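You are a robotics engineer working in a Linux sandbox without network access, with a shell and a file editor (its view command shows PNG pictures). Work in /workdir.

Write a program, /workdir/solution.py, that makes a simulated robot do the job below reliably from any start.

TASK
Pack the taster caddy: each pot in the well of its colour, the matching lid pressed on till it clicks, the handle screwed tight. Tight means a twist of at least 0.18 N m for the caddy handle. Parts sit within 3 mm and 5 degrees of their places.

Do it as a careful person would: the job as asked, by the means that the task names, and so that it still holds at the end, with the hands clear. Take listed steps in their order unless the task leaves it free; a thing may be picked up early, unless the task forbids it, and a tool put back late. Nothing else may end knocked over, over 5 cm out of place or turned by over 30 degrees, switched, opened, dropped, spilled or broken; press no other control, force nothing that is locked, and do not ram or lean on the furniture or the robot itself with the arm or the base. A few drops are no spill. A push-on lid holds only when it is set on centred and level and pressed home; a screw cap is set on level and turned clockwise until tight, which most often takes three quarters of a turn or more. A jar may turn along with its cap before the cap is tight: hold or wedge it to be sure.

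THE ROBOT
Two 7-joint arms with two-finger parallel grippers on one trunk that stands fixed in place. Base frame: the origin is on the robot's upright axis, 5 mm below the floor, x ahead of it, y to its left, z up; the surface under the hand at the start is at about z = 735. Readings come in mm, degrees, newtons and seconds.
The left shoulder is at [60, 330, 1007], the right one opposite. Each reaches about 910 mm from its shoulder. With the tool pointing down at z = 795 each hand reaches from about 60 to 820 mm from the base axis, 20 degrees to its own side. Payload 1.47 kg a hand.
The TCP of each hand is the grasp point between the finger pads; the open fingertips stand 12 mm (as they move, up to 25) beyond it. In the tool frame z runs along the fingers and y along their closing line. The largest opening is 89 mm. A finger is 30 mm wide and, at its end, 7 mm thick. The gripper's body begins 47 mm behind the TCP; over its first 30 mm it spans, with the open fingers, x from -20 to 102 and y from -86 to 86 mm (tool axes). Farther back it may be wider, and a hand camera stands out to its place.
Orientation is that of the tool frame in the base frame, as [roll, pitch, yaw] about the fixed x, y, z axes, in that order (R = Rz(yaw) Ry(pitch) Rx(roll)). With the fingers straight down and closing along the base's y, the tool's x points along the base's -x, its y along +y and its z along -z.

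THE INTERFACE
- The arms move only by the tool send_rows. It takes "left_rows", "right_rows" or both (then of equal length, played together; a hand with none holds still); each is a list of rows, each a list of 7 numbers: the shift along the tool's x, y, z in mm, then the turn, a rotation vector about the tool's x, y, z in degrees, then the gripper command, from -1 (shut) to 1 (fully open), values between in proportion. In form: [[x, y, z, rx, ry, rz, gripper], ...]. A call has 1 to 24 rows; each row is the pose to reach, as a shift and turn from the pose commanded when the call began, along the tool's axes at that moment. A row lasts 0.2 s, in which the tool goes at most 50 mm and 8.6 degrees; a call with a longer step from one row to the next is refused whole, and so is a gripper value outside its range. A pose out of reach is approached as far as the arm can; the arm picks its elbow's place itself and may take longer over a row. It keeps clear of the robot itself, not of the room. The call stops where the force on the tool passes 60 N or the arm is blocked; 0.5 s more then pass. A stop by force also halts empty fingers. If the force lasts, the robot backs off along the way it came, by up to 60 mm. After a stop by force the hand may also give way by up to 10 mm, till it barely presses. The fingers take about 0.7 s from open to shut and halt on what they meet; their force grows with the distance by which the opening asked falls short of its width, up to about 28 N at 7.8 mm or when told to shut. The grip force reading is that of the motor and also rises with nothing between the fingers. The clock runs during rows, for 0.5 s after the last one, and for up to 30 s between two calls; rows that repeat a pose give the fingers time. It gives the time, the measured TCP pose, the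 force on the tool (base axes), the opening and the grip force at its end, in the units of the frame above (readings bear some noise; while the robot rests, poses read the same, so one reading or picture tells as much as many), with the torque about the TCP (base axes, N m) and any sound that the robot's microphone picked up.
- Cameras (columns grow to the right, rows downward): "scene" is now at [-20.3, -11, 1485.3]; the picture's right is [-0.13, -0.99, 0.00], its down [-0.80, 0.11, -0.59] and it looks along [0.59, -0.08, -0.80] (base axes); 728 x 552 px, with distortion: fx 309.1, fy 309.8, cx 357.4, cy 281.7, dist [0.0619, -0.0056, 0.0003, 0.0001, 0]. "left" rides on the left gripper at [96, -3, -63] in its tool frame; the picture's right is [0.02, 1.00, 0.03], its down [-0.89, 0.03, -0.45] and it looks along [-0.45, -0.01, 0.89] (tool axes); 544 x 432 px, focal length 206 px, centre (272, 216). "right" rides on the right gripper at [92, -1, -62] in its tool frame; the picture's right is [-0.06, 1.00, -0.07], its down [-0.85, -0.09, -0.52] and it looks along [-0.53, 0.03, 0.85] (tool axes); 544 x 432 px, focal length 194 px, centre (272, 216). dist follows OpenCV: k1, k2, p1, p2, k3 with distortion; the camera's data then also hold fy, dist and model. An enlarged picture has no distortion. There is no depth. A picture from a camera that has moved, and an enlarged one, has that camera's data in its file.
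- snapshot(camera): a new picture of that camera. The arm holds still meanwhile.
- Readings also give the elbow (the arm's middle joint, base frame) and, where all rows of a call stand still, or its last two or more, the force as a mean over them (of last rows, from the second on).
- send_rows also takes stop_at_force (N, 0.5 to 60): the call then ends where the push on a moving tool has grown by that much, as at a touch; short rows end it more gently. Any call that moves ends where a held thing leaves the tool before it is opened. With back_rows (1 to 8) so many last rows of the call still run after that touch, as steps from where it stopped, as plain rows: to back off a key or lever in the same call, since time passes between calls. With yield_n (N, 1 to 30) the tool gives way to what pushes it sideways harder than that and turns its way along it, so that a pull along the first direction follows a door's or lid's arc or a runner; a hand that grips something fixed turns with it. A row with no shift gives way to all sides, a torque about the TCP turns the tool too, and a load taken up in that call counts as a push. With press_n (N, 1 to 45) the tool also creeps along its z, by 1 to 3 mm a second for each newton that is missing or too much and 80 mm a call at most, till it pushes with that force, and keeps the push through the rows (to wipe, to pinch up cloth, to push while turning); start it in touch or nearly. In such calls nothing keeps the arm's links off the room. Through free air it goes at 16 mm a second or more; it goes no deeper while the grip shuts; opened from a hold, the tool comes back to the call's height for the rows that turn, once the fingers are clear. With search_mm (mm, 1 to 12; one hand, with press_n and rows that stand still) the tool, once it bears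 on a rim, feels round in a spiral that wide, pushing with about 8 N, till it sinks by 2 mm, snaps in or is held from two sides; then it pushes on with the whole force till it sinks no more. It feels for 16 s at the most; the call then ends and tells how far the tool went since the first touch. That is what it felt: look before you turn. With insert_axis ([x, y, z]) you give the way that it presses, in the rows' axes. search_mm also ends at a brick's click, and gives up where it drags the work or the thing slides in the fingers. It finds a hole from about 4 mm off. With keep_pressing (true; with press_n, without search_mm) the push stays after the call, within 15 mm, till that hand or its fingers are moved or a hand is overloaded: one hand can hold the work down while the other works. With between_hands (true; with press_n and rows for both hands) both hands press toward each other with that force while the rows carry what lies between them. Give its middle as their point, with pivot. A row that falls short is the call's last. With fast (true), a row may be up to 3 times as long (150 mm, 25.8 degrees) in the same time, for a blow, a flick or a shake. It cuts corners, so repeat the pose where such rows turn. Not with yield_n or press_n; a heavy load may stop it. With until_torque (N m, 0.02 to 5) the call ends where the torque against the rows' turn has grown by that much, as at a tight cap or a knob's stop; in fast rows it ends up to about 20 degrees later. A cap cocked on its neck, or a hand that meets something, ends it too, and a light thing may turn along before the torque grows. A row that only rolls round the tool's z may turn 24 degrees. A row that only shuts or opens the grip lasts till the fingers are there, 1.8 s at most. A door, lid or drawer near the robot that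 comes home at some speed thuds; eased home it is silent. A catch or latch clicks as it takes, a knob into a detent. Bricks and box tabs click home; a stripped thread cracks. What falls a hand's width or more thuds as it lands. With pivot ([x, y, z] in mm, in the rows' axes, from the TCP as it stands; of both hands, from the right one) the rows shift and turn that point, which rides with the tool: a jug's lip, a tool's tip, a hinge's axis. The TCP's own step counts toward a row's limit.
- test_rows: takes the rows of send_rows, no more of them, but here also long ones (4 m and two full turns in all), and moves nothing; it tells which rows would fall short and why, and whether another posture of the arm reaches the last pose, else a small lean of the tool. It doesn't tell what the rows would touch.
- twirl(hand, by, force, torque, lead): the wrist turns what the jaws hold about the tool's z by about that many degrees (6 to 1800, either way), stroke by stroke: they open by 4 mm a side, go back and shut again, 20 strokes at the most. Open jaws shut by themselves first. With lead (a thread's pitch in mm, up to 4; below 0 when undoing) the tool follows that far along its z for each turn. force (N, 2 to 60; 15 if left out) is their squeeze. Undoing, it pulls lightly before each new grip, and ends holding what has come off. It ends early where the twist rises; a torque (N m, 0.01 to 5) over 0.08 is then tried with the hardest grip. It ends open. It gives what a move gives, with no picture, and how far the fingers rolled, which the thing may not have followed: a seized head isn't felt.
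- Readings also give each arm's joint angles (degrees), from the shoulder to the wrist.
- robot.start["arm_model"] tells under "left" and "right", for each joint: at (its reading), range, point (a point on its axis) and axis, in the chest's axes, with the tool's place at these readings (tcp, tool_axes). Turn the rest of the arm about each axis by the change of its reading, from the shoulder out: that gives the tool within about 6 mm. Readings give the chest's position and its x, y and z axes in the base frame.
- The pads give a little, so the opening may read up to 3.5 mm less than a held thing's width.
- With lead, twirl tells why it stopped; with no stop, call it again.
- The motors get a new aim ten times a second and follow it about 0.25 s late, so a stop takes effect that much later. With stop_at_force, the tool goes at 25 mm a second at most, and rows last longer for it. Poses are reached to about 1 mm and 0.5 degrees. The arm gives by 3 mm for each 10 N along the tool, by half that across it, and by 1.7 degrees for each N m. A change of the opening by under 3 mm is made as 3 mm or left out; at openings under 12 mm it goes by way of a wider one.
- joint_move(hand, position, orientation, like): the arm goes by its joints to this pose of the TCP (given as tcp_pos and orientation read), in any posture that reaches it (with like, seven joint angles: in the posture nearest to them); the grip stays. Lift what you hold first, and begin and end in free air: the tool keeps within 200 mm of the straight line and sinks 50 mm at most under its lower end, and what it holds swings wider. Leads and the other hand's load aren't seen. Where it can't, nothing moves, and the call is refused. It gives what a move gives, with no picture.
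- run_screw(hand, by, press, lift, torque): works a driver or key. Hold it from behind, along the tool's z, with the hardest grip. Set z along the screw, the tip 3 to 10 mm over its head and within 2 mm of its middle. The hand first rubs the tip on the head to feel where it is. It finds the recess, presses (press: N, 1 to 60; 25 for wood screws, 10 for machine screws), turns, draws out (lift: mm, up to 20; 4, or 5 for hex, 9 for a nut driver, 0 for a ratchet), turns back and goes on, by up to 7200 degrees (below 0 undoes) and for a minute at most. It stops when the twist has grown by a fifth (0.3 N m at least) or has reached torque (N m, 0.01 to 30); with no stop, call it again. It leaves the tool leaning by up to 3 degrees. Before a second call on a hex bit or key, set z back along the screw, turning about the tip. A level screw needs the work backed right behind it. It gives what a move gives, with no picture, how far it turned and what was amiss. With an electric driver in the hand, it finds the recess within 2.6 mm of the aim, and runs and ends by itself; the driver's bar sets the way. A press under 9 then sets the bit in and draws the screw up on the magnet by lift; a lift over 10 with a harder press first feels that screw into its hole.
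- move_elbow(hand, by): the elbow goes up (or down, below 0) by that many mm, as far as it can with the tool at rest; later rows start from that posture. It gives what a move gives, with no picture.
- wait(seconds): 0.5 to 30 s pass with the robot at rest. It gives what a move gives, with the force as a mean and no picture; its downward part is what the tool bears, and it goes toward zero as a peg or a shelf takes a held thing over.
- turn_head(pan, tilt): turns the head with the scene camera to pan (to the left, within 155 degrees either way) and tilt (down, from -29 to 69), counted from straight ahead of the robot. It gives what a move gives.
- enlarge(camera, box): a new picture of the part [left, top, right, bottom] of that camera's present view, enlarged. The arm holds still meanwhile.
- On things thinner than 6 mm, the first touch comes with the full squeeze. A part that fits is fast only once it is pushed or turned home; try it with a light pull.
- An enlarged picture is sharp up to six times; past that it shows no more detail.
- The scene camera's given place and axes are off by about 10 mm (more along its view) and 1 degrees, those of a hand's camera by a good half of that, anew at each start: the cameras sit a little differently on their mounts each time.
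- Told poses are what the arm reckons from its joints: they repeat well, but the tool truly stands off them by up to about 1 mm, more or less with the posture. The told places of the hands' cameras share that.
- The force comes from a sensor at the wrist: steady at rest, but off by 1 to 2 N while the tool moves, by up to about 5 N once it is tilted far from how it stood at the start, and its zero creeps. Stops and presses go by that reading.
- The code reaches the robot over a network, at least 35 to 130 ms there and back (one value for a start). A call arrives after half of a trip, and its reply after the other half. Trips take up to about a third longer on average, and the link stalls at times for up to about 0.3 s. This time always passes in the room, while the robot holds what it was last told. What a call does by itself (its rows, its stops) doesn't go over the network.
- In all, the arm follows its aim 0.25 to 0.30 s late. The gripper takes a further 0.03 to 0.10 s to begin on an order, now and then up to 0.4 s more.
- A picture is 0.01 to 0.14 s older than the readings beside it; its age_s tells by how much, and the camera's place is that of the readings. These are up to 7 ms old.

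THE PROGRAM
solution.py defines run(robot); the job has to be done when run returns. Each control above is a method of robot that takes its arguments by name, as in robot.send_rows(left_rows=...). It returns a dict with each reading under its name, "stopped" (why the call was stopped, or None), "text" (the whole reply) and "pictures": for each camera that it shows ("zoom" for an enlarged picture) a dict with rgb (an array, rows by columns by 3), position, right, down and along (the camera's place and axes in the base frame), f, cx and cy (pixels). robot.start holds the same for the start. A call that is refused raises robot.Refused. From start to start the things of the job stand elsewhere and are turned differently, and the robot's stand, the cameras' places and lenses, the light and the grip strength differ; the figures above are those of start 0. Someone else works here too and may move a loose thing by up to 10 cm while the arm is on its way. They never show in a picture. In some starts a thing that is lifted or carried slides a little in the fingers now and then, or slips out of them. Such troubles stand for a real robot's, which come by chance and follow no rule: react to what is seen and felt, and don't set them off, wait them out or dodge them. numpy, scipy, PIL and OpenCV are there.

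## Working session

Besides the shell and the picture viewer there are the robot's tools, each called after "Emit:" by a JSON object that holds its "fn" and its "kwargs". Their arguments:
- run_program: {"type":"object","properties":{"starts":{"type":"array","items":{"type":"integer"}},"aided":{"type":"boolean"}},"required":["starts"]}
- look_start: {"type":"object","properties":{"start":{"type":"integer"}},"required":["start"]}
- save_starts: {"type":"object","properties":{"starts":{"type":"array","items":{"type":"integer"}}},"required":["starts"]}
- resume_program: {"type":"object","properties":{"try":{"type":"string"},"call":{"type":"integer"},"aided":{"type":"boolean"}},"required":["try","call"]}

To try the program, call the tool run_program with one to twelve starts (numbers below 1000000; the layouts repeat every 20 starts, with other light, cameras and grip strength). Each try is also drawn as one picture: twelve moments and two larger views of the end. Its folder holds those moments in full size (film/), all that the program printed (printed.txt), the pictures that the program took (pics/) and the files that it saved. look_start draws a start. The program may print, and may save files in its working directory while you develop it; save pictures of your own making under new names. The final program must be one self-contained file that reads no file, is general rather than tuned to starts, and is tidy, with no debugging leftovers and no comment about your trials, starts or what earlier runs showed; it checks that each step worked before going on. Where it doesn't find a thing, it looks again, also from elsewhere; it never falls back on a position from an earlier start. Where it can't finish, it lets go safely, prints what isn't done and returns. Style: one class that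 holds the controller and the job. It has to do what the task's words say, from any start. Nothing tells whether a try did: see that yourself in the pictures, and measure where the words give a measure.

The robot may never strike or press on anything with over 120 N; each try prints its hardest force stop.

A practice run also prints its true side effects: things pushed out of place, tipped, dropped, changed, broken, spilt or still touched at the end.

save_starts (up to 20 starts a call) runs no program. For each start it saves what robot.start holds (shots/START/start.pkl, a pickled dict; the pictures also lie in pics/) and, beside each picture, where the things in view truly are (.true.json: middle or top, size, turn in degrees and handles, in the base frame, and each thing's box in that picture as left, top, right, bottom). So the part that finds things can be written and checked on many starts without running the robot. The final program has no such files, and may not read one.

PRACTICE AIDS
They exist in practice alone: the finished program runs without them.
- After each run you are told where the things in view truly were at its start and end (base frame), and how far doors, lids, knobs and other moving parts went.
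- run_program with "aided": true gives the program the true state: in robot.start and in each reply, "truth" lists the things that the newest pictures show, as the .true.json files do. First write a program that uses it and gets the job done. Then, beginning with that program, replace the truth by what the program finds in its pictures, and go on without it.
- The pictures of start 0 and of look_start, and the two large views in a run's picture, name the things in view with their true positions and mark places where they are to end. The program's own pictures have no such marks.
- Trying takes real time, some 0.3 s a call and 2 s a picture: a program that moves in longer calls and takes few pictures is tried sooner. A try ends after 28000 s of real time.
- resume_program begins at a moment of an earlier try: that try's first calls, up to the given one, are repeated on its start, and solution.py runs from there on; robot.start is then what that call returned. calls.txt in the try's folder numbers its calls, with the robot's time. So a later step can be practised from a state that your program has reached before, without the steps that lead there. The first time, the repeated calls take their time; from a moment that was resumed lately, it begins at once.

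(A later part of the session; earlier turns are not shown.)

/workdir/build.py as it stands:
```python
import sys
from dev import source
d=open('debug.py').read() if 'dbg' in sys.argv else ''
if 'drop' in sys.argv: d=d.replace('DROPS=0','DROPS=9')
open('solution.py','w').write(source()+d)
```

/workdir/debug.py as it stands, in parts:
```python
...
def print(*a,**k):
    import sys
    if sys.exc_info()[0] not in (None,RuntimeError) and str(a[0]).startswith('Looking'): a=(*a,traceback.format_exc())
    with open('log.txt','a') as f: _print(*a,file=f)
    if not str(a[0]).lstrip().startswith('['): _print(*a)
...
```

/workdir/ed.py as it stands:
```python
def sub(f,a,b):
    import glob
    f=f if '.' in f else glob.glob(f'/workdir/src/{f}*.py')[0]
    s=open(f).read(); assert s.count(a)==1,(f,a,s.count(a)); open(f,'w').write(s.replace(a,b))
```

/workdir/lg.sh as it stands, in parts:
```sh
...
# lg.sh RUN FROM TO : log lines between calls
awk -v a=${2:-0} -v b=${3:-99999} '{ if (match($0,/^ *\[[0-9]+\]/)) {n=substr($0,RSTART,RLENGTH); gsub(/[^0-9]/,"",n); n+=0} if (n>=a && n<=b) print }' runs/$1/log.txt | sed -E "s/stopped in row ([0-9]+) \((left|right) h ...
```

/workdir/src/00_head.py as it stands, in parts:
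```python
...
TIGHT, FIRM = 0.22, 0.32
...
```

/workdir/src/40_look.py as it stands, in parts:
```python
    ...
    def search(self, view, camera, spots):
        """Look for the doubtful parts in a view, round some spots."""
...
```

Emit:
{"fn": "run_program", "kwargs": {"starts": [141,142,143,145,153,159], "aided": true}}

```text
start 141: the program ran to its end; ended at 1116 s after 592 calls; force stops 0; side effects: none; picture: runs/031_start141/film.png
truly, at the start (base frame, mm): taster caddy middle [629.0, 44.0, 760.0], turned -78.0 degrees; red cracker pot middle [541.0, 280.0, 776.0], turned -60.0 degrees; green cracker pot middle [665.0, 252.0, 776.0], turned 13.0 degrees; orange cracker pot middle [618.0, -144.0, 776.0], turned -67.0 degrees; cream cracker pot middle [539.0, -214.0, 776.0], turned -16.0 degrees; red pot lid middle [745.0, -223.0, 754.0], turned 58.0 degrees; green pot lid middle [685.0, 431.0, 752.0], turned 48.0 degrees; orange pot lid middle [524.0, 172.0, 754.0], turned -153.0 degrees; cream pot lid middle [731.0, 274.0, 754.0], turned -80.0 degrees; caddy handle middle [770.0, -116.0, 761.0], turned 44.0 degrees; caddy parts board middle [574.0, 298.0, 744.0], turned 110.0 degrees; caddy parts board middle [645.0, -202.0, 744.0], turned 86.0 degrees
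truly, at the end (base frame, mm): taster caddy middle [629.0, 45.0, 760.0], turned -81.0 degrees; red cracker pot middle [668.0, 101.0, 778.0], turned -88.0 degrees; green cracker pot middle [685.0, 4.0, 778.0], turned 13.0 degrees; orange cracker pot middle [572.0, 86.0, 778.0], turned -46.0 degrees; cream cracker pot middle [588.0, -11.0, 778.0], turned 3.0 degrees; red pot lid middle [668.0, 101.0, 803.0], turned 68.0 degrees; green pot lid middle [685.0, 4.0, 803.0], turned -3.0 degrees; orange pot lid middle [572.0, 86.0, 803.0], turned -167.0 degrees; cream pot lid middle [588.0, -11.0, 803.0], turned -105.0 degrees; caddy handle middle [629.0, 45.0, 820.0], turned -53.0 degrees; brown mailer right front ear middle [541.0, -650.0, 741.0], turned to -0.0 degrees (shut 90.0, open 0.0); brown mailer right inner wall middle [573.0, -752.0, 741.0], turned to 0.0 degrees (shut 90.0, open 0.0); brown mailer right wall top middle [590.0, -728.0, 741.0], turned to 0.0 degrees (shut 90.0, open 0.0)
truly, parts that move: brown mailer right front ear turns from 90 (shut) to 0 (open) degrees: -0 at the start, -0 to -0 on the way, -0 at the end; brown mailer right inner wall turns from 90 (shut) to 0 (open) degrees: 0 at the start, 0 to 0 on the way, 0 at the end; brown mailer right wall top turns from 90 (shut) to 0 (open) degrees: 0 at the start, 0 to 0 on the way, 0 at the end; brown mailer left front ear turns from 90 (shut) to 0 (open) degrees: -0 at the start, -0 to -0 on the way, -0 at the end; brown mailer left inner wall turns from 90 (shut) to 0 (open) degrees: 0 at the start, 0 to 0 on the way, 0 at the end; brown mailer left wall top turns from 90 (shut) to 0 (open) degrees: 0 at the start, 0 to 0 on the way, 0 at the end; brown mailer left outer wall turns from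 90 (shut) to 0 (open) degrees: 0 at the start, 0 to 0 on the way, 0 at the end; brown mailer front wall turns from 90 (shut) to 0 (open) degrees: 0 at the start, 0 to 0 on the way, 0 at the end
Looking again: the green pot slipped out of the fingers.
Looking again: the red pot isn't where it was seen.
Looking again: the red pot slipped out of the fingers.
Looking again: the cream pot slipped out of the fingers.
Looking again: the fingers can't get at the handle.
The caddy is packed.
cpu 214

start 142: the program ran to its end; ended at 1361 s after 688 calls; force stops 0; side effects: none; picture: runs/031_start142/film.png
truly, at the start (base frame, mm): taster caddy middle [580.0, 130.0, 747.0], turned 8.0 degrees; red cracker pot middle [543.0, -143.0, 763.0], turned 29.0 degrees; green cracker pot middle [611.0, 417.0, 755.0], turned 80.0 degrees; orange cracker pot middle [368.0, -96.0, 758.0], turned -82.0 degrees; cream cracker pot middle [550.0, 297.0, 763.0], turned -16.0 degrees; red pot lid middle [341.0, 225.0, 740.0], turned 78.0 degrees; green pot lid middle [352.0, 346.0, 742.0], turned -120.0 degrees; orange pot lid middle [569.0, -63.0, 742.0], turned 25.0 degrees; cream pot lid middle [412.0, -180.0, 742.0], turned 125.0 degrees; caddy handle middle [453.0, -92.0, 752.0], turned -127.0 degrees; caddy parts board middle [451.0, 336.0, 732.0], turned -86.0 degrees; caddy parts board middle [528.0, -153.0, 732.0], turned -100.0 degrees; caddy leaflet middle [848.0, 58.0, 861.0], turned -92.0 degrees
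truly, at the end (base frame, mm): taster caddy middle [579.0, 128.0, 747.0], turned 3.0 degrees; red cracker pot middle [532.0, 172.0, 765.0], turned 47.0 degrees; green cracker pot middle [623.0, 175.0, 765.0], turned 52.0 degrees; orange cracker pot middle [535.0, 79.0, 765.0], turned -147.0 degrees; cream cracker pot middle [627.0, 83.0, 765.0], turned -49.0 degrees; red pot lid middle [532.0, 172.0, 788.0], turned 60.0 degrees; green pot lid middle [623.0, 175.0, 788.0], turned -138.0 degrees; orange pot lid middle [535.0, 79.0, 788.0], turned 32.0 degrees; cream pot lid middle [627.0, 83.0, 788.0], turned -139.0 degrees; caddy handle middle [579.0, 128.0, 804.0], turned -95.0 degrees; brown mailer left front ear middle [355.0, -550.0, 730.0], turned to -0.0 degrees (shut 90.0, open 0.0); brown mailer front wall middle [425.0, -650.0, 730.0], turned to 0.0 degrees (shut 90.0, open 0.0); brown mailer right front ear middle [497.0, -748.0, 730.0], turned to -0.0 degrees (shut 90.0, open 0.0); brown mailer left outer wall middle [424.0, -497.0, 730.0], turned to 0.0 degrees (shut 90.0, open 0.0); brown mailer middle [497.0, -599.0, 730.0], turned -54.0 degrees; brown mailer left wall top middle [407.0, -472.0, 730.0], turned to 0.0 degrees (shut 90.0, open 0.0)
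truly, parts that move: brown mailer left front ear turns from 90 (shut) to 0 (open) degrees: -0 at the start, -0 to -0 on the way, -0 at the end; brown mailer front wall turns from 90 (shut) to 0 (open) degrees: 0 at the start, 0 to 0 on the way, 0 at the end; brown mailer right front ear turns from 90 (shut) to 0 (open) degrees: -0 at the start, -0 to -0 on the way, -0 at the end; brown mailer left outer wall turns from 90 (shut) to 0 (open) degrees: 0 at the start, 0 to 0 on the way, 0 at the end; brown mailer left wall top turns from 90 (shut) to 0 (open) degrees: 0 at the start, 0 to 0 on the way, 0 at the end; brown mailer left lid wing turns from 90 (shut) to 0 (open) degrees: 0 at the start, 0 to 0 on the way, 0 at the end; brown mailer left back ear turns from 90 (shut) to 0 (open) degrees: 0 at the start, 0 to 0 on the way, 0 at the end; brown mailer left inner wall turns from 90 (shut) to 0 (open) degrees: 0 at the start, 0 to 0 on the way, 0 at the end
Looking again: the orange pot slipped out of the fingers.
Looking again: the cream lid slipped out of the fingers.
Looking again: the green lid slipped out of the fingers.
Looking again: the cream lid isn't where it was seen.
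Looking again: the cream lid isn't where it was seen.
Looking again: the handle slipped out of the fingers.
The caddy is packed.
cpu 354

start 143: the program ran to its end; ended at 1233 s after 624 calls; force stops 0; side effects: none; picture: runs/031_start143/film.png
truly, at the start (base frame, mm): taster caddy middle [607.0, 26.0, 746.0], turned -99.0 degrees; red cracker pot middle [435.0, -292.0, 762.0], turned 78.0 degrees; green cracker pot middle [750.0, 260.0, 762.0], turned 142.0 degrees; orange cracker pot middle [642.0, -234.0, 762.0], turned -151.0 degrees; cream cracker pot middle [560.0, 227.0, 762.0], turned 128.0 degrees; red pot lid middle [456.0, 137.0, 736.0], turned 158.0 degrees; green pot lid middle [549.0, -291.0, 739.0], turned 26.0 degrees; orange pot lid middle [456.0, -156.0, 739.0], turned 116.0 degrees; cream pot lid middle [585.0, 292.0, 739.0], turned -155.0 degrees; caddy handle middle [547.0, -230.0, 750.0], turned -156.0 degrees; caddy parts board middle [547.0, -206.0, 729.0], turned -96.0 degrees; caddy parts board middle [609.0, 237.0, 729.0], turned -100.0 degrees
truly, at the end (base frame, mm): taster caddy middle [606.0, 26.0, 746.0], turned -104.0 degrees; red cracker pot middle [665.0, 61.0, 764.0], turned 103.0 degrees; green cracker pot middle [642.0, -34.0, 764.0], turned 158.0 degrees; orange cracker pot middle [570.0, 86.0, 764.0], turned -132.0 degrees; cream cracker pot middle [546.0, -9.0, 764.0], turned 79.0 degrees; red pot lid middle [665.0, 61.0, 790.0], turned 159.0 degrees; green pot lid middle [642.0, -34.0, 790.0], turned 46.0 degrees; orange pot lid middle [570.0, 86.0, 790.0], turned 130.0 degrees; cream pot lid middle [546.0, -9.0, 790.0], turned 165.0 degrees; caddy handle middle [606.0,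 26.0, 807.0], turned 19.0 degrees; brown mailer right front ear middle [336.0, -658.0, 727.0], turned to -0.0 degrees (shut 90.0, open 0.0); brown mailer right inner wall middle [343.0, -764.0, 727.0], turned to 0.0 degrees (shut 90.0, open 0.0); brown mailer right wall top middle [366.0, -745.0, 727.0], turned to 0.0 degrees (shut 90.0, open 0.0); brown mailer right outer wall middle [389.0, -726.0, 727.0], turned to 0.0 degrees (shut 90.0, open 0.0); brown mailer front wall middle [429.0, -579.0, 727.0], turned to 0.0 degrees (shut 90.0, open 0.0); brown mailer right back ear middle [447.0, -791.0, 727.0], turned to 0.0 degrees (shut 90.0, open 0.0)
truly, parts that move: brown mailer right front ear turns from 90 (shut) to 0 (open) degrees: -0 at the start, -0 to -0 on the way, -0 at the end; brown mailer right inner wall turns from 90 (shut) to 0 (open) degrees: 0 at the start, 0 to 0 on the way, 0 at the end; brown mailer right wall top turns from 90 (shut) to 0 (open) degrees: 0 at the start, 0 to 0 on the way, 0 at the end; brown mailer right outer wall turns from 90 (shut) to 0 (open) degrees: 0 at the start, 0 to 0 on the way, 0 at the end; brown mailer front wall turns from 90 (shut) to 0 (open) degrees: 0 at the start, 0 to 0 on the way, 0 at the end; brown mailer right back ear turns from 90 (shut) to 0 (open) degrees: 0 at the start, 0 to 0 on the way, 0 at the end; brown mailer left inner wall turns from 90 (shut) to 0 (open) degrees: 0 at the start, 0 to 0 on the way, 0 at the end; brown mailer left front ear turns from 90 (shut) to 0 (open) degrees: -0 at the start, -0 to -0 on the way, -0 at the end
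Looking again: the cream pot slipped out of the fingers.
Looking again: the green pot slipped out of the fingers.
Looking again: the red pot slipped out of the fingers.
Looking again: the orange lid slipped out of the fingers.
Looking again: the fingers didn't close on the cream lid.
Looking again: the cream lid isn't where it was seen.
The caddy is packed.
cpu 308

start 145: the program ran to its end; ended at 1346 s after 686 calls; force stops 0; side effects: none; picture: runs/031_start145/film.png
truly, at the start (base frame, mm): taster caddy middle [615.0, 39.0, 745.0], turned -90.0 degrees; red cracker pot middle [541.0, 378.0, 760.0], turned -155.0 degrees; green cracker pot middle [586.0, 208.0, 760.0], turned 21.0 degrees; orange cracker pot middle [660.0, -187.0, 760.0], turned -139.0 degrees; cream cracker pot middle [639.0, -304.0, 760.0], turned -75.0 degrees; red pot lid middle [363.0, 176.0, 737.0], turned 17.0 degrees; green pot lid middle [496.0, -250.0, 740.0], turned 152.0 degrees; orange pot lid middle [418.0, 288.0, 740.0], turned -22.0 degrees; cream pot lid middle [462.0, -143.0, 737.0], turned 123.0 degrees; caddy handle middle [551.0, -175.0, 749.0], turned 11.0 degrees; caddy parts board middle [498.0, 252.0, 731.0], turned -63.0 degrees; caddy parts board middle [605.0, -231.0, 731.0], turned -80.0 degrees; brown mailer left inner wall middle [527.0, -510.0, 728.0], turned to 0.0 degrees (shut 90.0, open 0.0)
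truly, at the end (base frame, mm): taster caddy middle [615.0, 37.0, 745.0], turned -99.0 degrees; red cracker pot middle [665.0, 75.0, 762.0], turned 50.0 degrees; green cracker pot middle [651.0, -13.0, 762.0], turned -34.0 degrees; orange cracker pot middle [577.0, 88.0, 762.0], turned -141.0 degrees; cream cracker pot middle [564.0, 1.0, 762.0], turned -79.0 degrees; red pot lid middle [665.0, 75.0, 785.0], turned 34.0 degrees; green pot lid middle [651.0, -13.0, 785.0], turned 168.0 degrees; orange pot lid middle [577.0, 88.0, 785.0], turned -55.0 degrees; cream pot lid middle [564.0, 1.0, 785.0], turned 127.0 degrees; caddy handle middle [615.0, 37.0, 800.0], turned -63.0 degrees; brown mailer left front ear middle [500.0, -613.0, 728.0], turned to -0.0 degrees (shut 90.0, open 0.0); brown mailer front wall middle [578.0, -707.0, 728.0], turned to 0.0 degrees (shut 90.0, open 0.0); brown mailer left inner wall middle [527.0, -510.0, 728.0], turned to 0.0 degrees (shut 90.0, open 0.0)
truly, parts that move: brown mailer left inner wall turns from 90 (shut) to 0 (open) degrees: 0 at the start, 0 to 0 on the way, 0 at the end; brown mailer left front ear turns from 90 (shut) to 0 (open) degrees: -0 at the start, -0 to -0 on the way, -0 at the end; brown mailer front wall turns from 90 (shut) to 0 (open) degrees: 0 at the start, 0 to 0 on the way, 0 at the end; brown mailer left lid wing turns from 90 (shut) to 0 (open) degrees: 0 at the start, 0 to 0 on the way, 0 at the end; brown mailer left back ear turns from 90 (shut) to 0 (open) degrees: 0 at the start, 0 to 0 on the way, 0 at the end; brown mailer tuck flap turns from 90 (shut) to 0 (open) degrees: -0 at the start, -0 to -0 on the way, -0 at the end; brown mailer left wall top turns from 90 (shut) to 0 (open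) degrees: 0 at the start, 0 to 0 on the way, 0 at the end; brown mailer left outer wall turns from 90 (shut) to 0 (open) degrees: 0 at the start, 0 to 0 on the way, 0 at the end
Looking again: the green pot slipped out of the fingers.
Looking again: the orange pot slipped out of the fingers.
Looking again: the cream pot slipped out of the fingers.
Looking again: the red pot slipped out of the fingers.
Looking again: the red lid slipped out of the fingers.
The caddy is packed.
cpu 358

start 153: the program ran to its end; ended at 923 s after 459 calls; force stops 0; side effects: none; picture: runs/031_start153/film.png
truly, at the start (base frame, mm): taster caddy middle [407.0, 28.0, 740.0], turned -96.0 degrees; red cracker pot middle [501.0, 309.0, 755.0], turned -144.0 degrees; green cracker pot middle [338.0, -216.0, 755.0], turned 101.0 degrees; orange cracker pot middle [527.0, -307.0, 755.0], turned 38.0 degrees; cream cracker pot middle [576.0, 123.0, 748.0], turned 173.0 degrees; red pot lid middle [376.0, 279.0, 734.0], turned -37.0 degrees; green pot lid middle [594.0, 244.0, 734.0], turned 83.0 degrees; orange pot lid middle [531.0, -175.0, 734.0], turned 158.0 degrees; cream pot lid middle [302.0, -336.0, 734.0], turned 144.0 degrees; caddy handle middle [421.0, -281.0, 744.0], turned 103.0 degrees; caddy parts board middle [465.0, 252.0, 724.0], turned -84.0 degrees; caddy parts board middle [415.0, -246.0, 724.0], turned -89.0 degrees; caddy leaflet middle [787.0, 105.0, 853.0], turned -83.0 degrees
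truly, at the end (base frame, mm): taster caddy middle [407.0, 26.0, 740.0], turned -112.0 degrees; red cracker pot middle [468.0, 51.0, 758.0], turned 162.0 degrees; green cracker pot middle [432.0, -35.0, 758.0], turned 110.0 degrees; orange cracker pot middle [381.0, 88.0, 758.0], turned 70.0 degrees; cream cracker pot middle [345.0, 2.0, 758.0], turned 99.0 degrees; red pot lid middle [468.0, 51.0, 782.0], turned -64.0 degrees; green pot lid middle [432.0, -35.0, 782.0], turned 31.0 degrees; orange pot lid middle [381.0, 88.0, 782.0], turned 154.0 degrees; cream pot lid middle [345.0, 2.0, 782.0], turned 151.0 degrees; caddy handle middle [407.0, 26.0, 798.0], turned 86.0 degrees; brown mailer left front ear middle [216.0, -712.0, 722.0], turned to -0.0 degrees (shut 90.0, open 0.0); brown mailer left outer wall middle [274.0, -648.0, 722.0], turned to 0.0 degrees (shut 90.0, open 0.0); brown mailer left wall top middle [253.0, -627.0, 722.0], turned to 0.0 degrees (shut 90.0, open 0.0); brown mailer left inner wall middle [232.0, -606.0, 722.0], turned to 0.0 degrees (shut 90.0, open 0.0); brown mailer front wall middle [302.0, -798.0, 722.0], turned to 0.0 degrees (shut 90.0, open 0.0); brown mailer middle [363.0, -735.0, 722.0], turned -44.0 degrees
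truly, parts that move: brown mailer left front ear turns from 90 (shut) to 0 (open) degrees: -0 at the start, -0 to -0 on the way, -0 at the end; brown mailer left outer wall turns from 90 (shut) to 0 (open) degrees: 0 at the start, 0 to 0 on the way, 0 at the end; brown mailer left wall top turns from 90 (shut) to 0 (open) degrees: 0 at the start, 0 to 0 on the way, 0 at the end; brown mailer left inner wall turns from 90 (shut) to 0 (open) degrees: 0 at the start, 0 to 0 on the way, 0 at the end; brown mailer front wall turns from 90 (shut) to 0 (open) degrees: 0 at the start, 0 to 0 on the way, 0 at the end; brown mailer left lid wing turns from 90 (shut) to 0 (open) degrees: 0 at the start, 0 to 0 on the way, 0 at the end; brown mailer tuck flap turns from 90 (shut) to 0 (open) degrees: -0 at the start, -0 to -0 on the way, -0 at the end; brown mailer lid turns from 90 (shut) to 0 (open) degrees: -0 at the start, -0 to -0 on the way, -0 at the end
Looking again: the cream pot slipped out of the fingers.
The caddy is packed.
cpu 165

start 159: the program ran to its end; ended at 1379 s after 703 calls; force stops 0; side effects: none; picture: runs/031_start159/film.png
truly, at the start (base frame, mm): taster caddy middle [695.0, 27.0, 748.0], turned -83.0 degrees; red cracker pot middle [501.0, -149.0, 760.0], turned -11.0 degrees; green cracker pot middle [786.0, 333.0, 756.0], turned 8.0 degrees; orange cracker pot middle [801.0, -191.0, 760.0], turned -14.0 degrees; cream cracker pot middle [762.0, 186.0, 759.0], turned -108.0 degrees; red pot lid middle [480.0, 196.0, 741.0], turned 87.0 degrees; green pot lid middle [579.0, -140.0, 741.0], turned -125.0 degrees; orange pot lid middle [660.0, 313.0, 741.0], turned -31.0 degrees; cream pot lid middle [538.0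, -292.0, 741.0], turned 163.0 degrees; caddy handle middle [731.0, -254.0, 751.0], turned -35.0 degrees; caddy parts board middle [652.0, -224.0, 731.0], turned -88.0 degrees; brown mailer left lid wing middle [712.0, -486.0, 729.0], turned to 0.0 degrees (shut 90.0, open 0.0); brown mailer left inner wall middle [527.0, -537.0, 729.0], turned to 0.0 degrees (shut 90.0, open 0.0); brown mailer left back ear middle [633.0, -530.0, 729.0], turned to 0.0 degrees (shut 90.0, open 0.0)
truly, at the end (base frame, mm): taster caddy middle [682.0, 41.0, 748.0], turned -89.0 degrees; red cracker pot middle [729.0, 89.0, 766.0], turned 115.0 degrees; green cracker pot middle [730.0, -7.0, 766.0], turned -22.0 degrees; orange cracker pot middle [634.0, 88.0, 766.0], turned 62.0 degrees; cream cracker pot middle [634.0, -8.0, 766.0], turned 174.0 degrees; red pot lid middle [729.0, 89.0, 791.0], turned 71.0 degrees; green pot lid middle [730.0, -7.0, 791.0], turned -163.0 degrees; orange pot lid middle [634.0, 88.0, 791.0], turned -64.0 degrees; cream pot lid middle [634.0, -8.0, 791.0], turned 178.0 degrees; caddy handle middle [682.0, 41.0, 807.0], turned -54.0 degrees; brown mailer left front ear middle [499.0, -640.0, 729.0], turned to -0.0 degrees (shut 90.0, open 0.0); brown mailer left inner wall middle [527.0, -537.0, 729.0], turned to 0.0 degrees (shut 90.0, open 0.0); brown mailer left wall top middle [545.0, -559.0, 729.0], turned to 0.0 degrees (shut 90.0, open 0.0); brown mailer front wall middle [575.0, -735.0, 729.0], turned to 0.0 degrees (shut 90.0, open 0.0); brown mailer left outer wall middle [564.0, -583.0, 729.0], turned to 0.0 degrees (shut 90.0, open 0.0)
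truly, parts that move: brown mailer left lid wing turns from 90 (shut) to 0 (open) degrees: 0 at the start, 0 to 0 on the way, 0 at the end; brown mailer left inner wall turns from 90 (shut) to 0 (open) degrees: 0 at the start, 0 to 0 on the way, 0 at the end; brown mailer left back ear turns from 90 (shut) to 0 (open) degrees: 0 at the start, 0 to 0 on the way, 0 at the end; brown mailer left front ear turns from 90 (shut) to 0 (open) degrees: -0 at the start, -0 to -0 on the way, -0 at the end; brown mailer left wall top turns from 90 (shut) to 0 (open) degrees: 0 at the start, 0 to 0 on the way, 0 at the end; brown mailer front wall turns from 90 (shut) to 0 (open) degrees: 0 at the start, 0 to 0 on the way, 0 at the end; brown mailer left outer wall turns from 90 (shut) to 0 (open) degrees: 0 at the start, 0 to 0 on the way, 0 at the end; brown mailer tuck flap turns from 90 (shut) to 0 (open) degrees: -0 at the start, -0 to -0 on the way, -0 at the end
Looking again: the red pot slipped out of the fingers.
Looking again: the cream pot slipped out of the fingers.
Looking again: the red pot slipped out of the fingers.
Looking again: the red lid slipped out of the fingers.
Looking again: the cream lid slipped out of the fingers.
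Looking again: the green lid slipped out of the fingers.
Looking again: the handle slipped out of the fingers.
Looking again: the handle slipped out of the fingers.
The caddy is packed.
cpu 372
```

```bash
cd /workdir && cat lg.sh; for r in 141 142 143 145 153 159; do echo == $r; grep -h "twirl\|tighten\|touch_top: handle" runs/031_start$r/log.txt | sed -E 's/\{[^}]*\}//' | cut -c1-200; done; tail -32 runs/031_start153/log.txt | sed -E 's/send_rows//' | cut -c1-150
```

```text
#!/bin/bash
# lg.sh RUN FROM TO : log lines between calls
awk -v a=${2:-0} -v b=${3:-99999} '{ if (match($0,/^ *\[[0-9]+\]/)) {n=substr($0,RSTART,RLENGTH); gsub(/[^0-9]/,"",n); n+=0} if (n>=a && n<=b) print }' runs/$1/log.txt | sed -E "s/stopped in row ([0-9]+) \((left|right) hand\): the force on the tool.*/TOUCH \1/; s/send_rows //; s/'//g; s/  +/ /g; s/stop_at_force/saf/; s/hand out of reach, approached as far as the arm can/OOR/" | cut -c1-${4:-190}
== 141
     [567] twirl  p[629.1, 44.0, 870.2] F[-1.5, -0.3, 1.0] T[0.06, -0.23, 0.0] w49.9 q7 146.1   720.0
     [568] twirl  p[628.7, 44.5, 868.3] F[-1.4, -0.4, 1.0] T[0.05, -0.21, 0.0] w49.9 q7 147.2   720.0
     [569] twirl  p[628.2, 45.4, 868.2] F[-1.4, -0.4, 1.0] T[0.07, -0.22, 0.0] w48.6 q7 67.0 the twist at the wrist rose to the torque asked for  138.0
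[579] t1098 tighten: 0.43
[590] t1111 touch_top: handle 0.9
== 142
     [658] twirl  p[581.5, 127.7, 851.4] F[0.8, 0.5, 0.2] T[-0.05, 0.12, 0.0] w46.8 q7 -24.8   720.0
     [659] twirl  p[580.7, 128.2, 849.4] F[0.7, 0.6, 0.0] T[-0.07, 0.12, 0.0] w46.8 q7 -69.5 the twist at the wrist rose to the torque asked for  625.0
[675] t1343 tighten: 0.33
[686] t1357 touch_top: handle 0.4
== 143
     [593] twirl  p[606.9, 25.1, 858.8] F[-0.4, -0.2, -0.4] T[0.04, -0.06, -0.01] w49.1 q7 69.3   720.0
     [594] twirl  p[607.4, 25.8, 858.7] F[-0.6, -0.2, -0.3] T[0.04, -0.1, 0.0] w49.1 q7 -11.4 the twist at the wrist rose to the torque asked for  488.0
[611] t1215 tighten: 0.52
[622] t1229 touch_top: handle 2.0
== 145
     [654] twirl  p[614.6, 37.8, 846.7] F[0.9, 0.3, -0.5] T[-0.03, 0.17, -0.01] w45.4 q7 157.5   720.0
     [655] twirl  p[615.4, 37.7, 845.4] F[1.2, 0.6, -0.4] T[-0.08, 0.2, -0.01] w44.6 q7 89.5 the twist at the wrist rose to the torque asked for  489.0
[673] t1326 tighten: 0.37
[684] t1340 touch_top: handle 1.0
== 153
     [418] twirl  p[406.4, 28.2, 847.8] F[-0.2, -0.1, -0.1] T[0.01, -0.03, -0.01] w48.9 q7 -7.7   720.0
     [419] twirl  p[406.6, 28.6, 845.9] F[-0.4, 0.3, 0.0] T[-0.06, -0.07, -0.01] w48.9 q7 -6.4   720.0
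     [420] twirl  p[405.9, 28.0, 845.3] F[-0.4, 0.6, 0.2] T[-0.09, -0.05, 0.0] w48.9 q7 71.8 the twist at the wrist rose to the torque asked for  62.0
[447] t904 tighten: 0.33
[457] t918 touch_top: handle 1.1
== 159
     [678] twirl  p[682.1, 41.5, 861.5] F[0.0, 0.1, 0.6] T[0.0, 0.0, -0.01] w48.3 q7 2.2   720.0
     [679] twirl  p[681.6, 41.7, 859.9] F[-0.4, -0.1, 0.8] T[0.04, -0.05, 0.0] w48.3 q7 -31.8 the twist at the wrist rose to the torque asked for  607.0
[691] t1361 tighten: 0.36
[701] t1375 touch_top: handle 0.2
     [419] twirl {'hand': 'right', 'by': 720, 'force': 25, 'lead': 1.5, 'torque': 0.12} p[406.6, 28.6, 845.9] F[-0.4, 0.3, 0.0] T[-0.06, -0.07, -0.01]
     [420] twirl {'hand': 'right', 'by': 720, 'force': 25, 'lead': 1.5, 'torque': 0.12} p[405.9, 28.0, 845.3] F[-0.4, 0.6, 0.2] T[-0.09, -0.05, 0.0] w
     [423]  {'press_n': 12} p[406.0, 28.1, 845.4] F[-2.7, -2.4, 12.2] T[-0.24, 0.1, -0.02] w33.3 q7 71.9   
     [424]  {'press_n': 12} p[406.0, 28.2, 845.4] F[-2.7, -2.2, 12.4] T[-0.27, 0.12, 0.12] w33.3 q7 72.5   
     [425]  {'press_n': 12} p[406.0, 28.1, 845.3] F[-2.4, -0.8, 11.4] T[-0.21, -0.05, 0.13] w33.3 q7 73.6   
     [426]  {'press_n': 12} p[406.0, 28.1, 845.3] F[-1.3, -1.0, 12.5] T[-0.22, -0.03, 0.14] w33.3 q7 74.7   
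     [427]  {'press_n': 12} p[405.9, 28.0, 845.3] F[-0.5, 0.1, 10.5] T[-0.24, -0.09, 0.14] w33.3 q7 76.0   
     [428]  {'press_n': 12} p[406.0, 28.1, 845.2] F[-1.5, -1.3, 12.3] T[-0.23, -0.09, 0.16] w33.3 q7 77.0   
     [429]  {'press_n': 12} p[406.0, 28.1, 845.2] F[-1.1, -0.9, 12.3] T[-0.3, -0.05, 0.16] w33.3 q7 78.3   
     [430]  {'press_n': 12} p[406.0, 28.2, 845.2] F[-1.0, -1.3, 12.1] T[-0.25, -0.05, 0.16] w33.3 q7 79.2   
     [431]  {'press_n': 12} p[406.0, 28.3, 845.2] F[-1.0, -1.1, 12.0] T[-0.12, -0.07, 0.16] w33.3 q7 80.7   
     [432]  {'press_n': 12} p[406.0, 28.1, 845.2] F[-0.1, 0.6, 11.7] T[-0.25, -0.04, 0.17] w33.3 q7 81.7   
     [433]  {'press_n': 12} p[406.0, 28.2, 845.2] F[-0.4, 0.6, 11.9] T[-0.25, -0.05, 0.16] w33.3 q7 82.8   
     [434]  {'press_n': 12} p[405.9, 28.3, 845.1] F[-0.3, 0.7, 11.5] T[-0.06, -0.05, 0.19] w33.3 q7 83.8   
     [435]  {'press_n': 12} p[406.0, 28.3, 844.9] F[-0.5, 0.5, 11.2] T[-0.14, -0.05, 0.31] w33.3 q7 85.1   
     [436]  {'press_n': 12} p[405.7, 28.4, 844.9] F[-0.7, 0.3, 13.3] T[-0.19, 0.01, 0.27] w33.3 q7 86.5   
     [437]  {'press_n': 12} p[405.6, 28.4, 844.8] F[-0.2, 1.3, 11.7] T[-0.2, -0.01, 0.25] w33.3 q7 87.6   
     [438]  {'press_n': 12} p[405.6, 28.5, 844.6] F[-0.8, 0.8, 13.5] T[-0.25, 0.02, 0.22] w33.3 q7 88.8   
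     [439]  {'press_n': 12} p[405.5, 28.5, 844.5] F[1.6, 1.6, 10.4] T[-0.14, -0.02, 0.25] w33.3 q7 90.0   
     [440]  {'press_n': 12} p[405.6, 28.4, 844.3] F[-0.2, 0.8, 11.6] T[-0.16, 0.0, 0.22] w32.8 q7 91.0   
     [441]  {'press_n': 12} p[405.8, 28.5, 844.2] F[0.0, 0.2, 11.7] T[-0.13, 0.03, 0.2] w32.8 q7 92.1   
     [442]  {'press_n': 12} p[405.7, 28.5, 843.9] F[0.0, 1.2, 11.7] T[-0.26, 0.03, 0.13] w32.8 q7 93.7   
     [443]  {'press_n': 12} p[405.9, 28.6, 843.6] F[-0.9, -1.3, 12.1] T[-0.13, -0.05, 0.1] w32.5 q7 94.8   
     [444]  {'press_n': 12} p[405.9, 28.5, 843.5] F[0.0, 0.6, 11.1] T[-0.18, -0.03, 0.15] w32.5 q7 95.7   
     [445]  {'press_n': 12} p[405.9, 28.7, 843.2] F[-0.8, -0.1, 12.7] T[-0.1, -0.03, 0.16] w32.5 q7 97.1   
     [446]  {'press_n': 12} p[405.9, 28.6, 843.1] F[-0.4, 0.4, 11.2] T[-0.14, -0.09, 0.26] w32.0 q7 98.0   
     [447]  {'press_n': 12} p[406.0, 28.8, 842.8] F[-0.1, 0.5, 11.8] T[-0.12, 0.06, 0.33] w32.0 q7 99.4   
[447] t904 tighten: 0.33
     [457]  {'stop_at_force': 3.0} p[407.0, 28.6, 876.3] F[0.0, 0.0, 0.4] T[-0.05, 0.02, -0.01] w13.5 q7 105.7 stopped in row 13 (right hand): the for
[457] t918 touch_top: handle 1.1
The caddy is packed.
cpu 165
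```

```bash
cd /workdir && cat > t_tw.py <<'E'
import glob,re,sys
for f in sorted(sum((glob.glob(f'runs/{a}/log.txt') for a in sys.argv[1:]),[])):
    L=open(f).read().splitlines(); ser=None
    for l in L:
        if ' twirl ' in l: ser=[];zs=[]
        elif ser is not None and "'press_n': 12" in l:
            ser.append(float(re.search(r'T\[[^,]*,[^,]*, ([^\]]*)\]',l).group(1))); zs.append(float(re.search(r'p\[[^,]*,[^,]*, ([^\]]*)\]',l).group(1)))
        elif 'tighten:' in l and ser: print(f[5:-8],' '.join(f'{100*x:.0f}' for x in ser[1:]),f'| dz {zs[0]-zs[-1]:.1f}'); ser=None
E
python3 t_tw.py '02*' '03*'
```

```text
026_start108 14 15 15 17 16 18 19 20 20 19 18 49 | dz 0.1
026_start112 15 16 18 20 20 21 22 24 25 25 24 25 25 26 33 | dz 0.1
026_start115 21 21 23 24 23 26 27 27 29 29 29 30 31 36 | dz 0.1
026_start118 18 19 16 23 21 24 25 24 23 24 28 | dz 0.3
027_start117 15 16 18 20 19 20 20 21 19 19 36 | dz 0.6
028_start114 29 54 | dz 0.1
028_start116 20 22 24 25 24 22 26 28 27 54 | dz 0.1
028_start129 14 14 16 16 16 17 33 | dz 0.0
029_start119 16 18 18 20 20 20 23 22 22 22 39 | dz 0.2
031_start141 16 18 15 18 16 29 43 | dz 0.3
031_start142 15 17 17 16 18 19 20 19 20 18 18 21 33 | dz 0.7
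031_start143 11 15 17 18 16 19 19 22 23 22 23 23 23 52 | dz 0.1
031_start145 13 13 13 16 17 18 18 20 21 20 20 20 21 19 35 | dz 0.2
031_start153 12 13 14 14 16 16 16 16 17 16 19 31 27 25 22 25 22 20 13 10 15 16 26 33 | dz 2.6
031_start159 13 14 14 15 15 15 15 16 35 | dz 0.2
```

```bash
cd /workdir && python3 - <<'E'
from ed import sub
sub('60',"""        while twists[-1] < FIRM and len(twists) < 32:
""","""        while twists[-1] < FIRM and len(twists) < 23 and max(twists) < max(TIGHT, twists[-1]) + 0.05:
""")
sub('60','''"""Turn the handle on by degrees, pressing down so that the caddy stays. Gives the twist reached."""''','''"""Turn the handle on by degrees, pressing down so that the caddy stays, till the twist is firm
        or falls off again. Gives the twist reached."""''')
E
grep -n -B6 -A12 "can't get at" runs/031_start141/log.txt | grep -v "press_n\|follow_caddy" | cut -c1-200; echo; grep -B8 -A14 "didn't close" runs/031_start143/log.txt | grep -v "press_n\|follow_caddy" | cut -c1-200
```

```text
128-[465] t811 recognise: 2 handle [735.1 -71.4 759.6] tilt 83.5 sc 0.55 r 0.88 ERR [ 0.1 -0.4 -0.4] T84
129-     [468] send_rows {'stop_at_force': 3.0} p[712.3, -90.2, 807.5] F[-1.2, -0.1, 1.5] T[0.04, -0.18, 0.0] w14.1 q7 66.5 stopped in row 11 (right hand): the force on the tool change  
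131-[471] t826 roll_clear: handle [-0.7  0.7  0. ]
132-[474] t829 recognise: 1 handle [717.3 -43.1 754.7] tilt 88.7 sc 0.57 r 0.99 ERR [-0.7  0.9 -0.3] T89
133-[477] t833 recognise: 2 handle [717.7 -43.3 755. ] tilt 88.9 sc 0.58 r 1.04 ERR [-0.3  0.7  0. ] T89
134:Looking again: the fingers can't get at the handle.
136-[481] t837 search: scene .
137-[487] t848 recognise: 2 handle [717.7 -43.6 754.6] tilt 88.6 sc 0.58 r 1.05 ERR [-0.3  0.4 -0.4] T89
138-     [490] send_rows {'stop_at_force': 3.0} p[694.7, -62.3, 797.9] F[-1.2, -0.3, 1.6] T[0.05, -0.18, 0.01] w14.1 q7 78.8 stopped in row 13 (right hand): the force on the tool change  
140-[494] t866 roll_clear: handle [ 0.6 -0.8 -0. ]
141-[497] t869 recognise: 1 handle [737.3 -69.9 753. ] tilt 89.6 sc 0.62 r 1.07 ERR [ 0.3  1.1 -2. ] T89
142-[501] t875 recognise: 2 handle [737.1 -70.7 754.5] tilt 88.4 sc 0.57 r 0.89 ERR [ 0.1  0.3 -0.5] T89
143-[506] t883 pick_up: handle right tilt -90 h 40.7 open 50 merit 16.5 margin 9.0 ease 19,35 w 33.3/34.2
144-[511] t890 check_hold: handle [ 669.2 -197.6  784.7] tilt 89.4 sc 0.57 r 0.89 ERR [ 0.2 -0.6 -0.3] T89 d [-1.  -0.1 -0.6] [-0.   0.6  0. ]
145-     [514] send_rows {'stop_at_force': 3.0} p[663.3, -235.2, 783.5] F[-1.6, -0.4, 1.6] T[0.06, -0.21, 0.01] w33.3 q7 -65.5 stopped in row 13 (right hand): the force on the tool change  
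146-[521] t904 recognise: 1 handle [ 669.5 -196.7  762.5] tilt 88.4 sc 0.64 r 1.11 ERR [-0.5 -0.7 -1.5] T89

[348] t688 pick_up: orange lid left tilt 0 h -4.8 open 74 merit 19.1 margin 1.7 ease 33,31 w 58.0/57.8
[350] DROP orange lid row 12/18 at [484.5  39.4 811.1] caddy [606.2  26.1 751.9]
Looking again: the orange lid slipped out of the fingers.
[364] t720 inspect: True guess [470.   36.2 737. ] r 0.88 -> orange lid [473.3  36.1 731.4] tilt 0.2 sc 0.81 r 1.01 ERR [ 0.3  0.1 -0.6] T0
[364] t720 search: scene . . . .
[367] t738 recognise: 1 cream lid [584.8 292.7 739.5] tilt 0.0 sc 0.66 r 0.82 ERR [-0.2  0.7  0.5] T0
[370] t741 recognise: 2 cream lid [584.7 292.7 739.6] tilt 0.0 sc 0.63 r 0.76 ERR [-0.3  0.7  0.6] T0
Looking again: the fingers didn't close on the cream lid.
[381] t756 search: scene . . . .
[384] t774 recognise: 1 NONE cream lid
Looking again: the cream lid isn't where it was seen.
[397] t797 inspect: True guess [509.9 294.6 737.4] r 0.97 -> cream lid [509.5 295.8 739.1] tilt 0.2 sc 0.61 r 0.77 ERR [-0.5 -0.2  0.1] T0
[397] t797 search: scene . . . .
[400] t814 recognise: 1 cream lid [509.8 295.9 739.8] tilt 0.0 sc 0.66 r 0.83 ERR [-0.2 -0.1  0.8] T0
[403] t817 recognise: 2 cream lid [509.8 295.8 739.7] tilt 0.0 sc 0.64 r 0.77 ERR [-0.2 -0.2  0.7] T0
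[407] t826 pick_up: cream lid left tilt 0 h -4.8 open 74 merit 17.3 margin 2.2 ease 14,36 w 56.7/57.8
[412] t833 check_hold: cream lid [550.8 -14.  822.4] tilt 0.2 sc 0.60 r 0.77 ERR [ 0.8 -0.   0.4] T0 d [ 0.   0.3 -0. ] [ 0.  0. -0.]
     [414] send_rows {'stop_at_force': 3.0} p[550.2, -15.2, 808.2] F[-0.4, -0.2, 0.0] T[0.02, -0.07, -0.02] w56.7 q7 64.8 stopped in row 16 (left hand): the force on the tool changed  
```

```bash
cd /workdir && cat > lint.py <<'E'
import ast,re,collections
src=open('solution.py').read(); t=ast.parse(src)
loads=collections.Counter(n.id for n in ast.walk(t) if isinstance(n,ast.Name) and isinstance(n.ctx,ast.Load))
attrs=collections.Counter(n.attr for n in ast.walk(t) if isinstance(n,ast.Attribute) and isinstance(n.ctx,ast.Load))
for n in t.body:
    if isinstance(n,ast.FunctionDef) and not loads[n.name]: print('unused fn',n.name)
    if isinstance(n,ast.Assign):
        for m in ast.walk(n.targets[0]):
            if isinstance(m,ast.Name) and not loads[m.id]: print('unused const',m.id)
    if isinstance(n,(ast.Import,ast.ImportFrom)):
        for a in n.names:
            if not loads[a.asname or a.name]: print('unused import',a.name)
    if isinstance(n,ast.ClassDef):
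        for f in n.body:
            if isinstance(f,ast.FunctionDef) and not attrs[f.name]: print('unused method',f.name)
for f in ast.walk(t):
    if isinstance(f,ast.FunctionDef):
        l={n.id for n in ast.walk(f) if isinstance(n,ast.Name) and isinstance(n.ctx,ast.Load)}
        s={n.id for n in ast.walk(f) if isinstance(n,ast.Name) and isinstance(n.ctx,ast.Store)}|{a.arg for a in f.args.args}
        if s-l-{'_','self'}: print('unused local',f.name,s-l-{'_','self'})
print('no doc:',[f.name for f in ast.walk(t) if isinstance(f,ast.FunctionDef) and not ast.get_docstring(f)])
for i,l in enumerate(src.splitlines(),1):
    if len(l)>120: print(i,len(l),l.strip()[:60])
print(len(src.splitlines()),'lines')
E
python3 build.py && python3 lint.py
```

```text
unused method __init__
unused fn run
no doc: ['unit', 'heading', 'bearing', 'angle', 'signed_angle', 'turn', 'turn_vector', 'moved', 'turned_over', 'name_of', 'is_lying', 'is_upright', 'project', 'framed', 'normals', 'nearer_hand', 'raised', 'picture_view', 'best_first', 'silhouette', 'surest_first', 'distance_to_leaflet', 'from_frame', 'run', 'posed', 'misses', 'seen', 'share', '__init__', 'pose', 'is_gripping', 'lose_hold', 'check_fit', 'see_leaflet', 'certain', 'doubtful', 'beside', 'clicked', 'run', 'merit', 'gap', 'ease', 'merit']
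521 131 return max(share(seen[0], item.colour), share(seen[1], item.
598 128 rings = [circle(0, radius, 6)[0] + WELL_PITCH * corner for c
604 129 return moved(view, rgb=np.where(covered, np.float32([0, 0, 2
749 124 local = np.vstack([circle(height, radius, 9)[0] for *ends, r
782 121 "lid": [(tilt, -7 * np.sign(tilt), 0, 1.3 - 6 * s + 0.14 * a
1174 121 if not self.follow_caddy([view], others) and not self.follow
1225 124 found += [item for part in alike for item in sightings(part,
1228 127 if item.rating > LEAST_RATING and not any(name == name_of(ot
1248 123 found = [moved(item, rating=item.rating - np.linalg.norm(ite
1418 124 return max(stances, key=lambda stance: stance.merit - np.lin
1638 122 eases = [max((min(stance.ease, 40) + min(stance.margin, 8) f
1702 122 parts = [part for part in parts if distance_to(self.caddy, p
1756 lines
```

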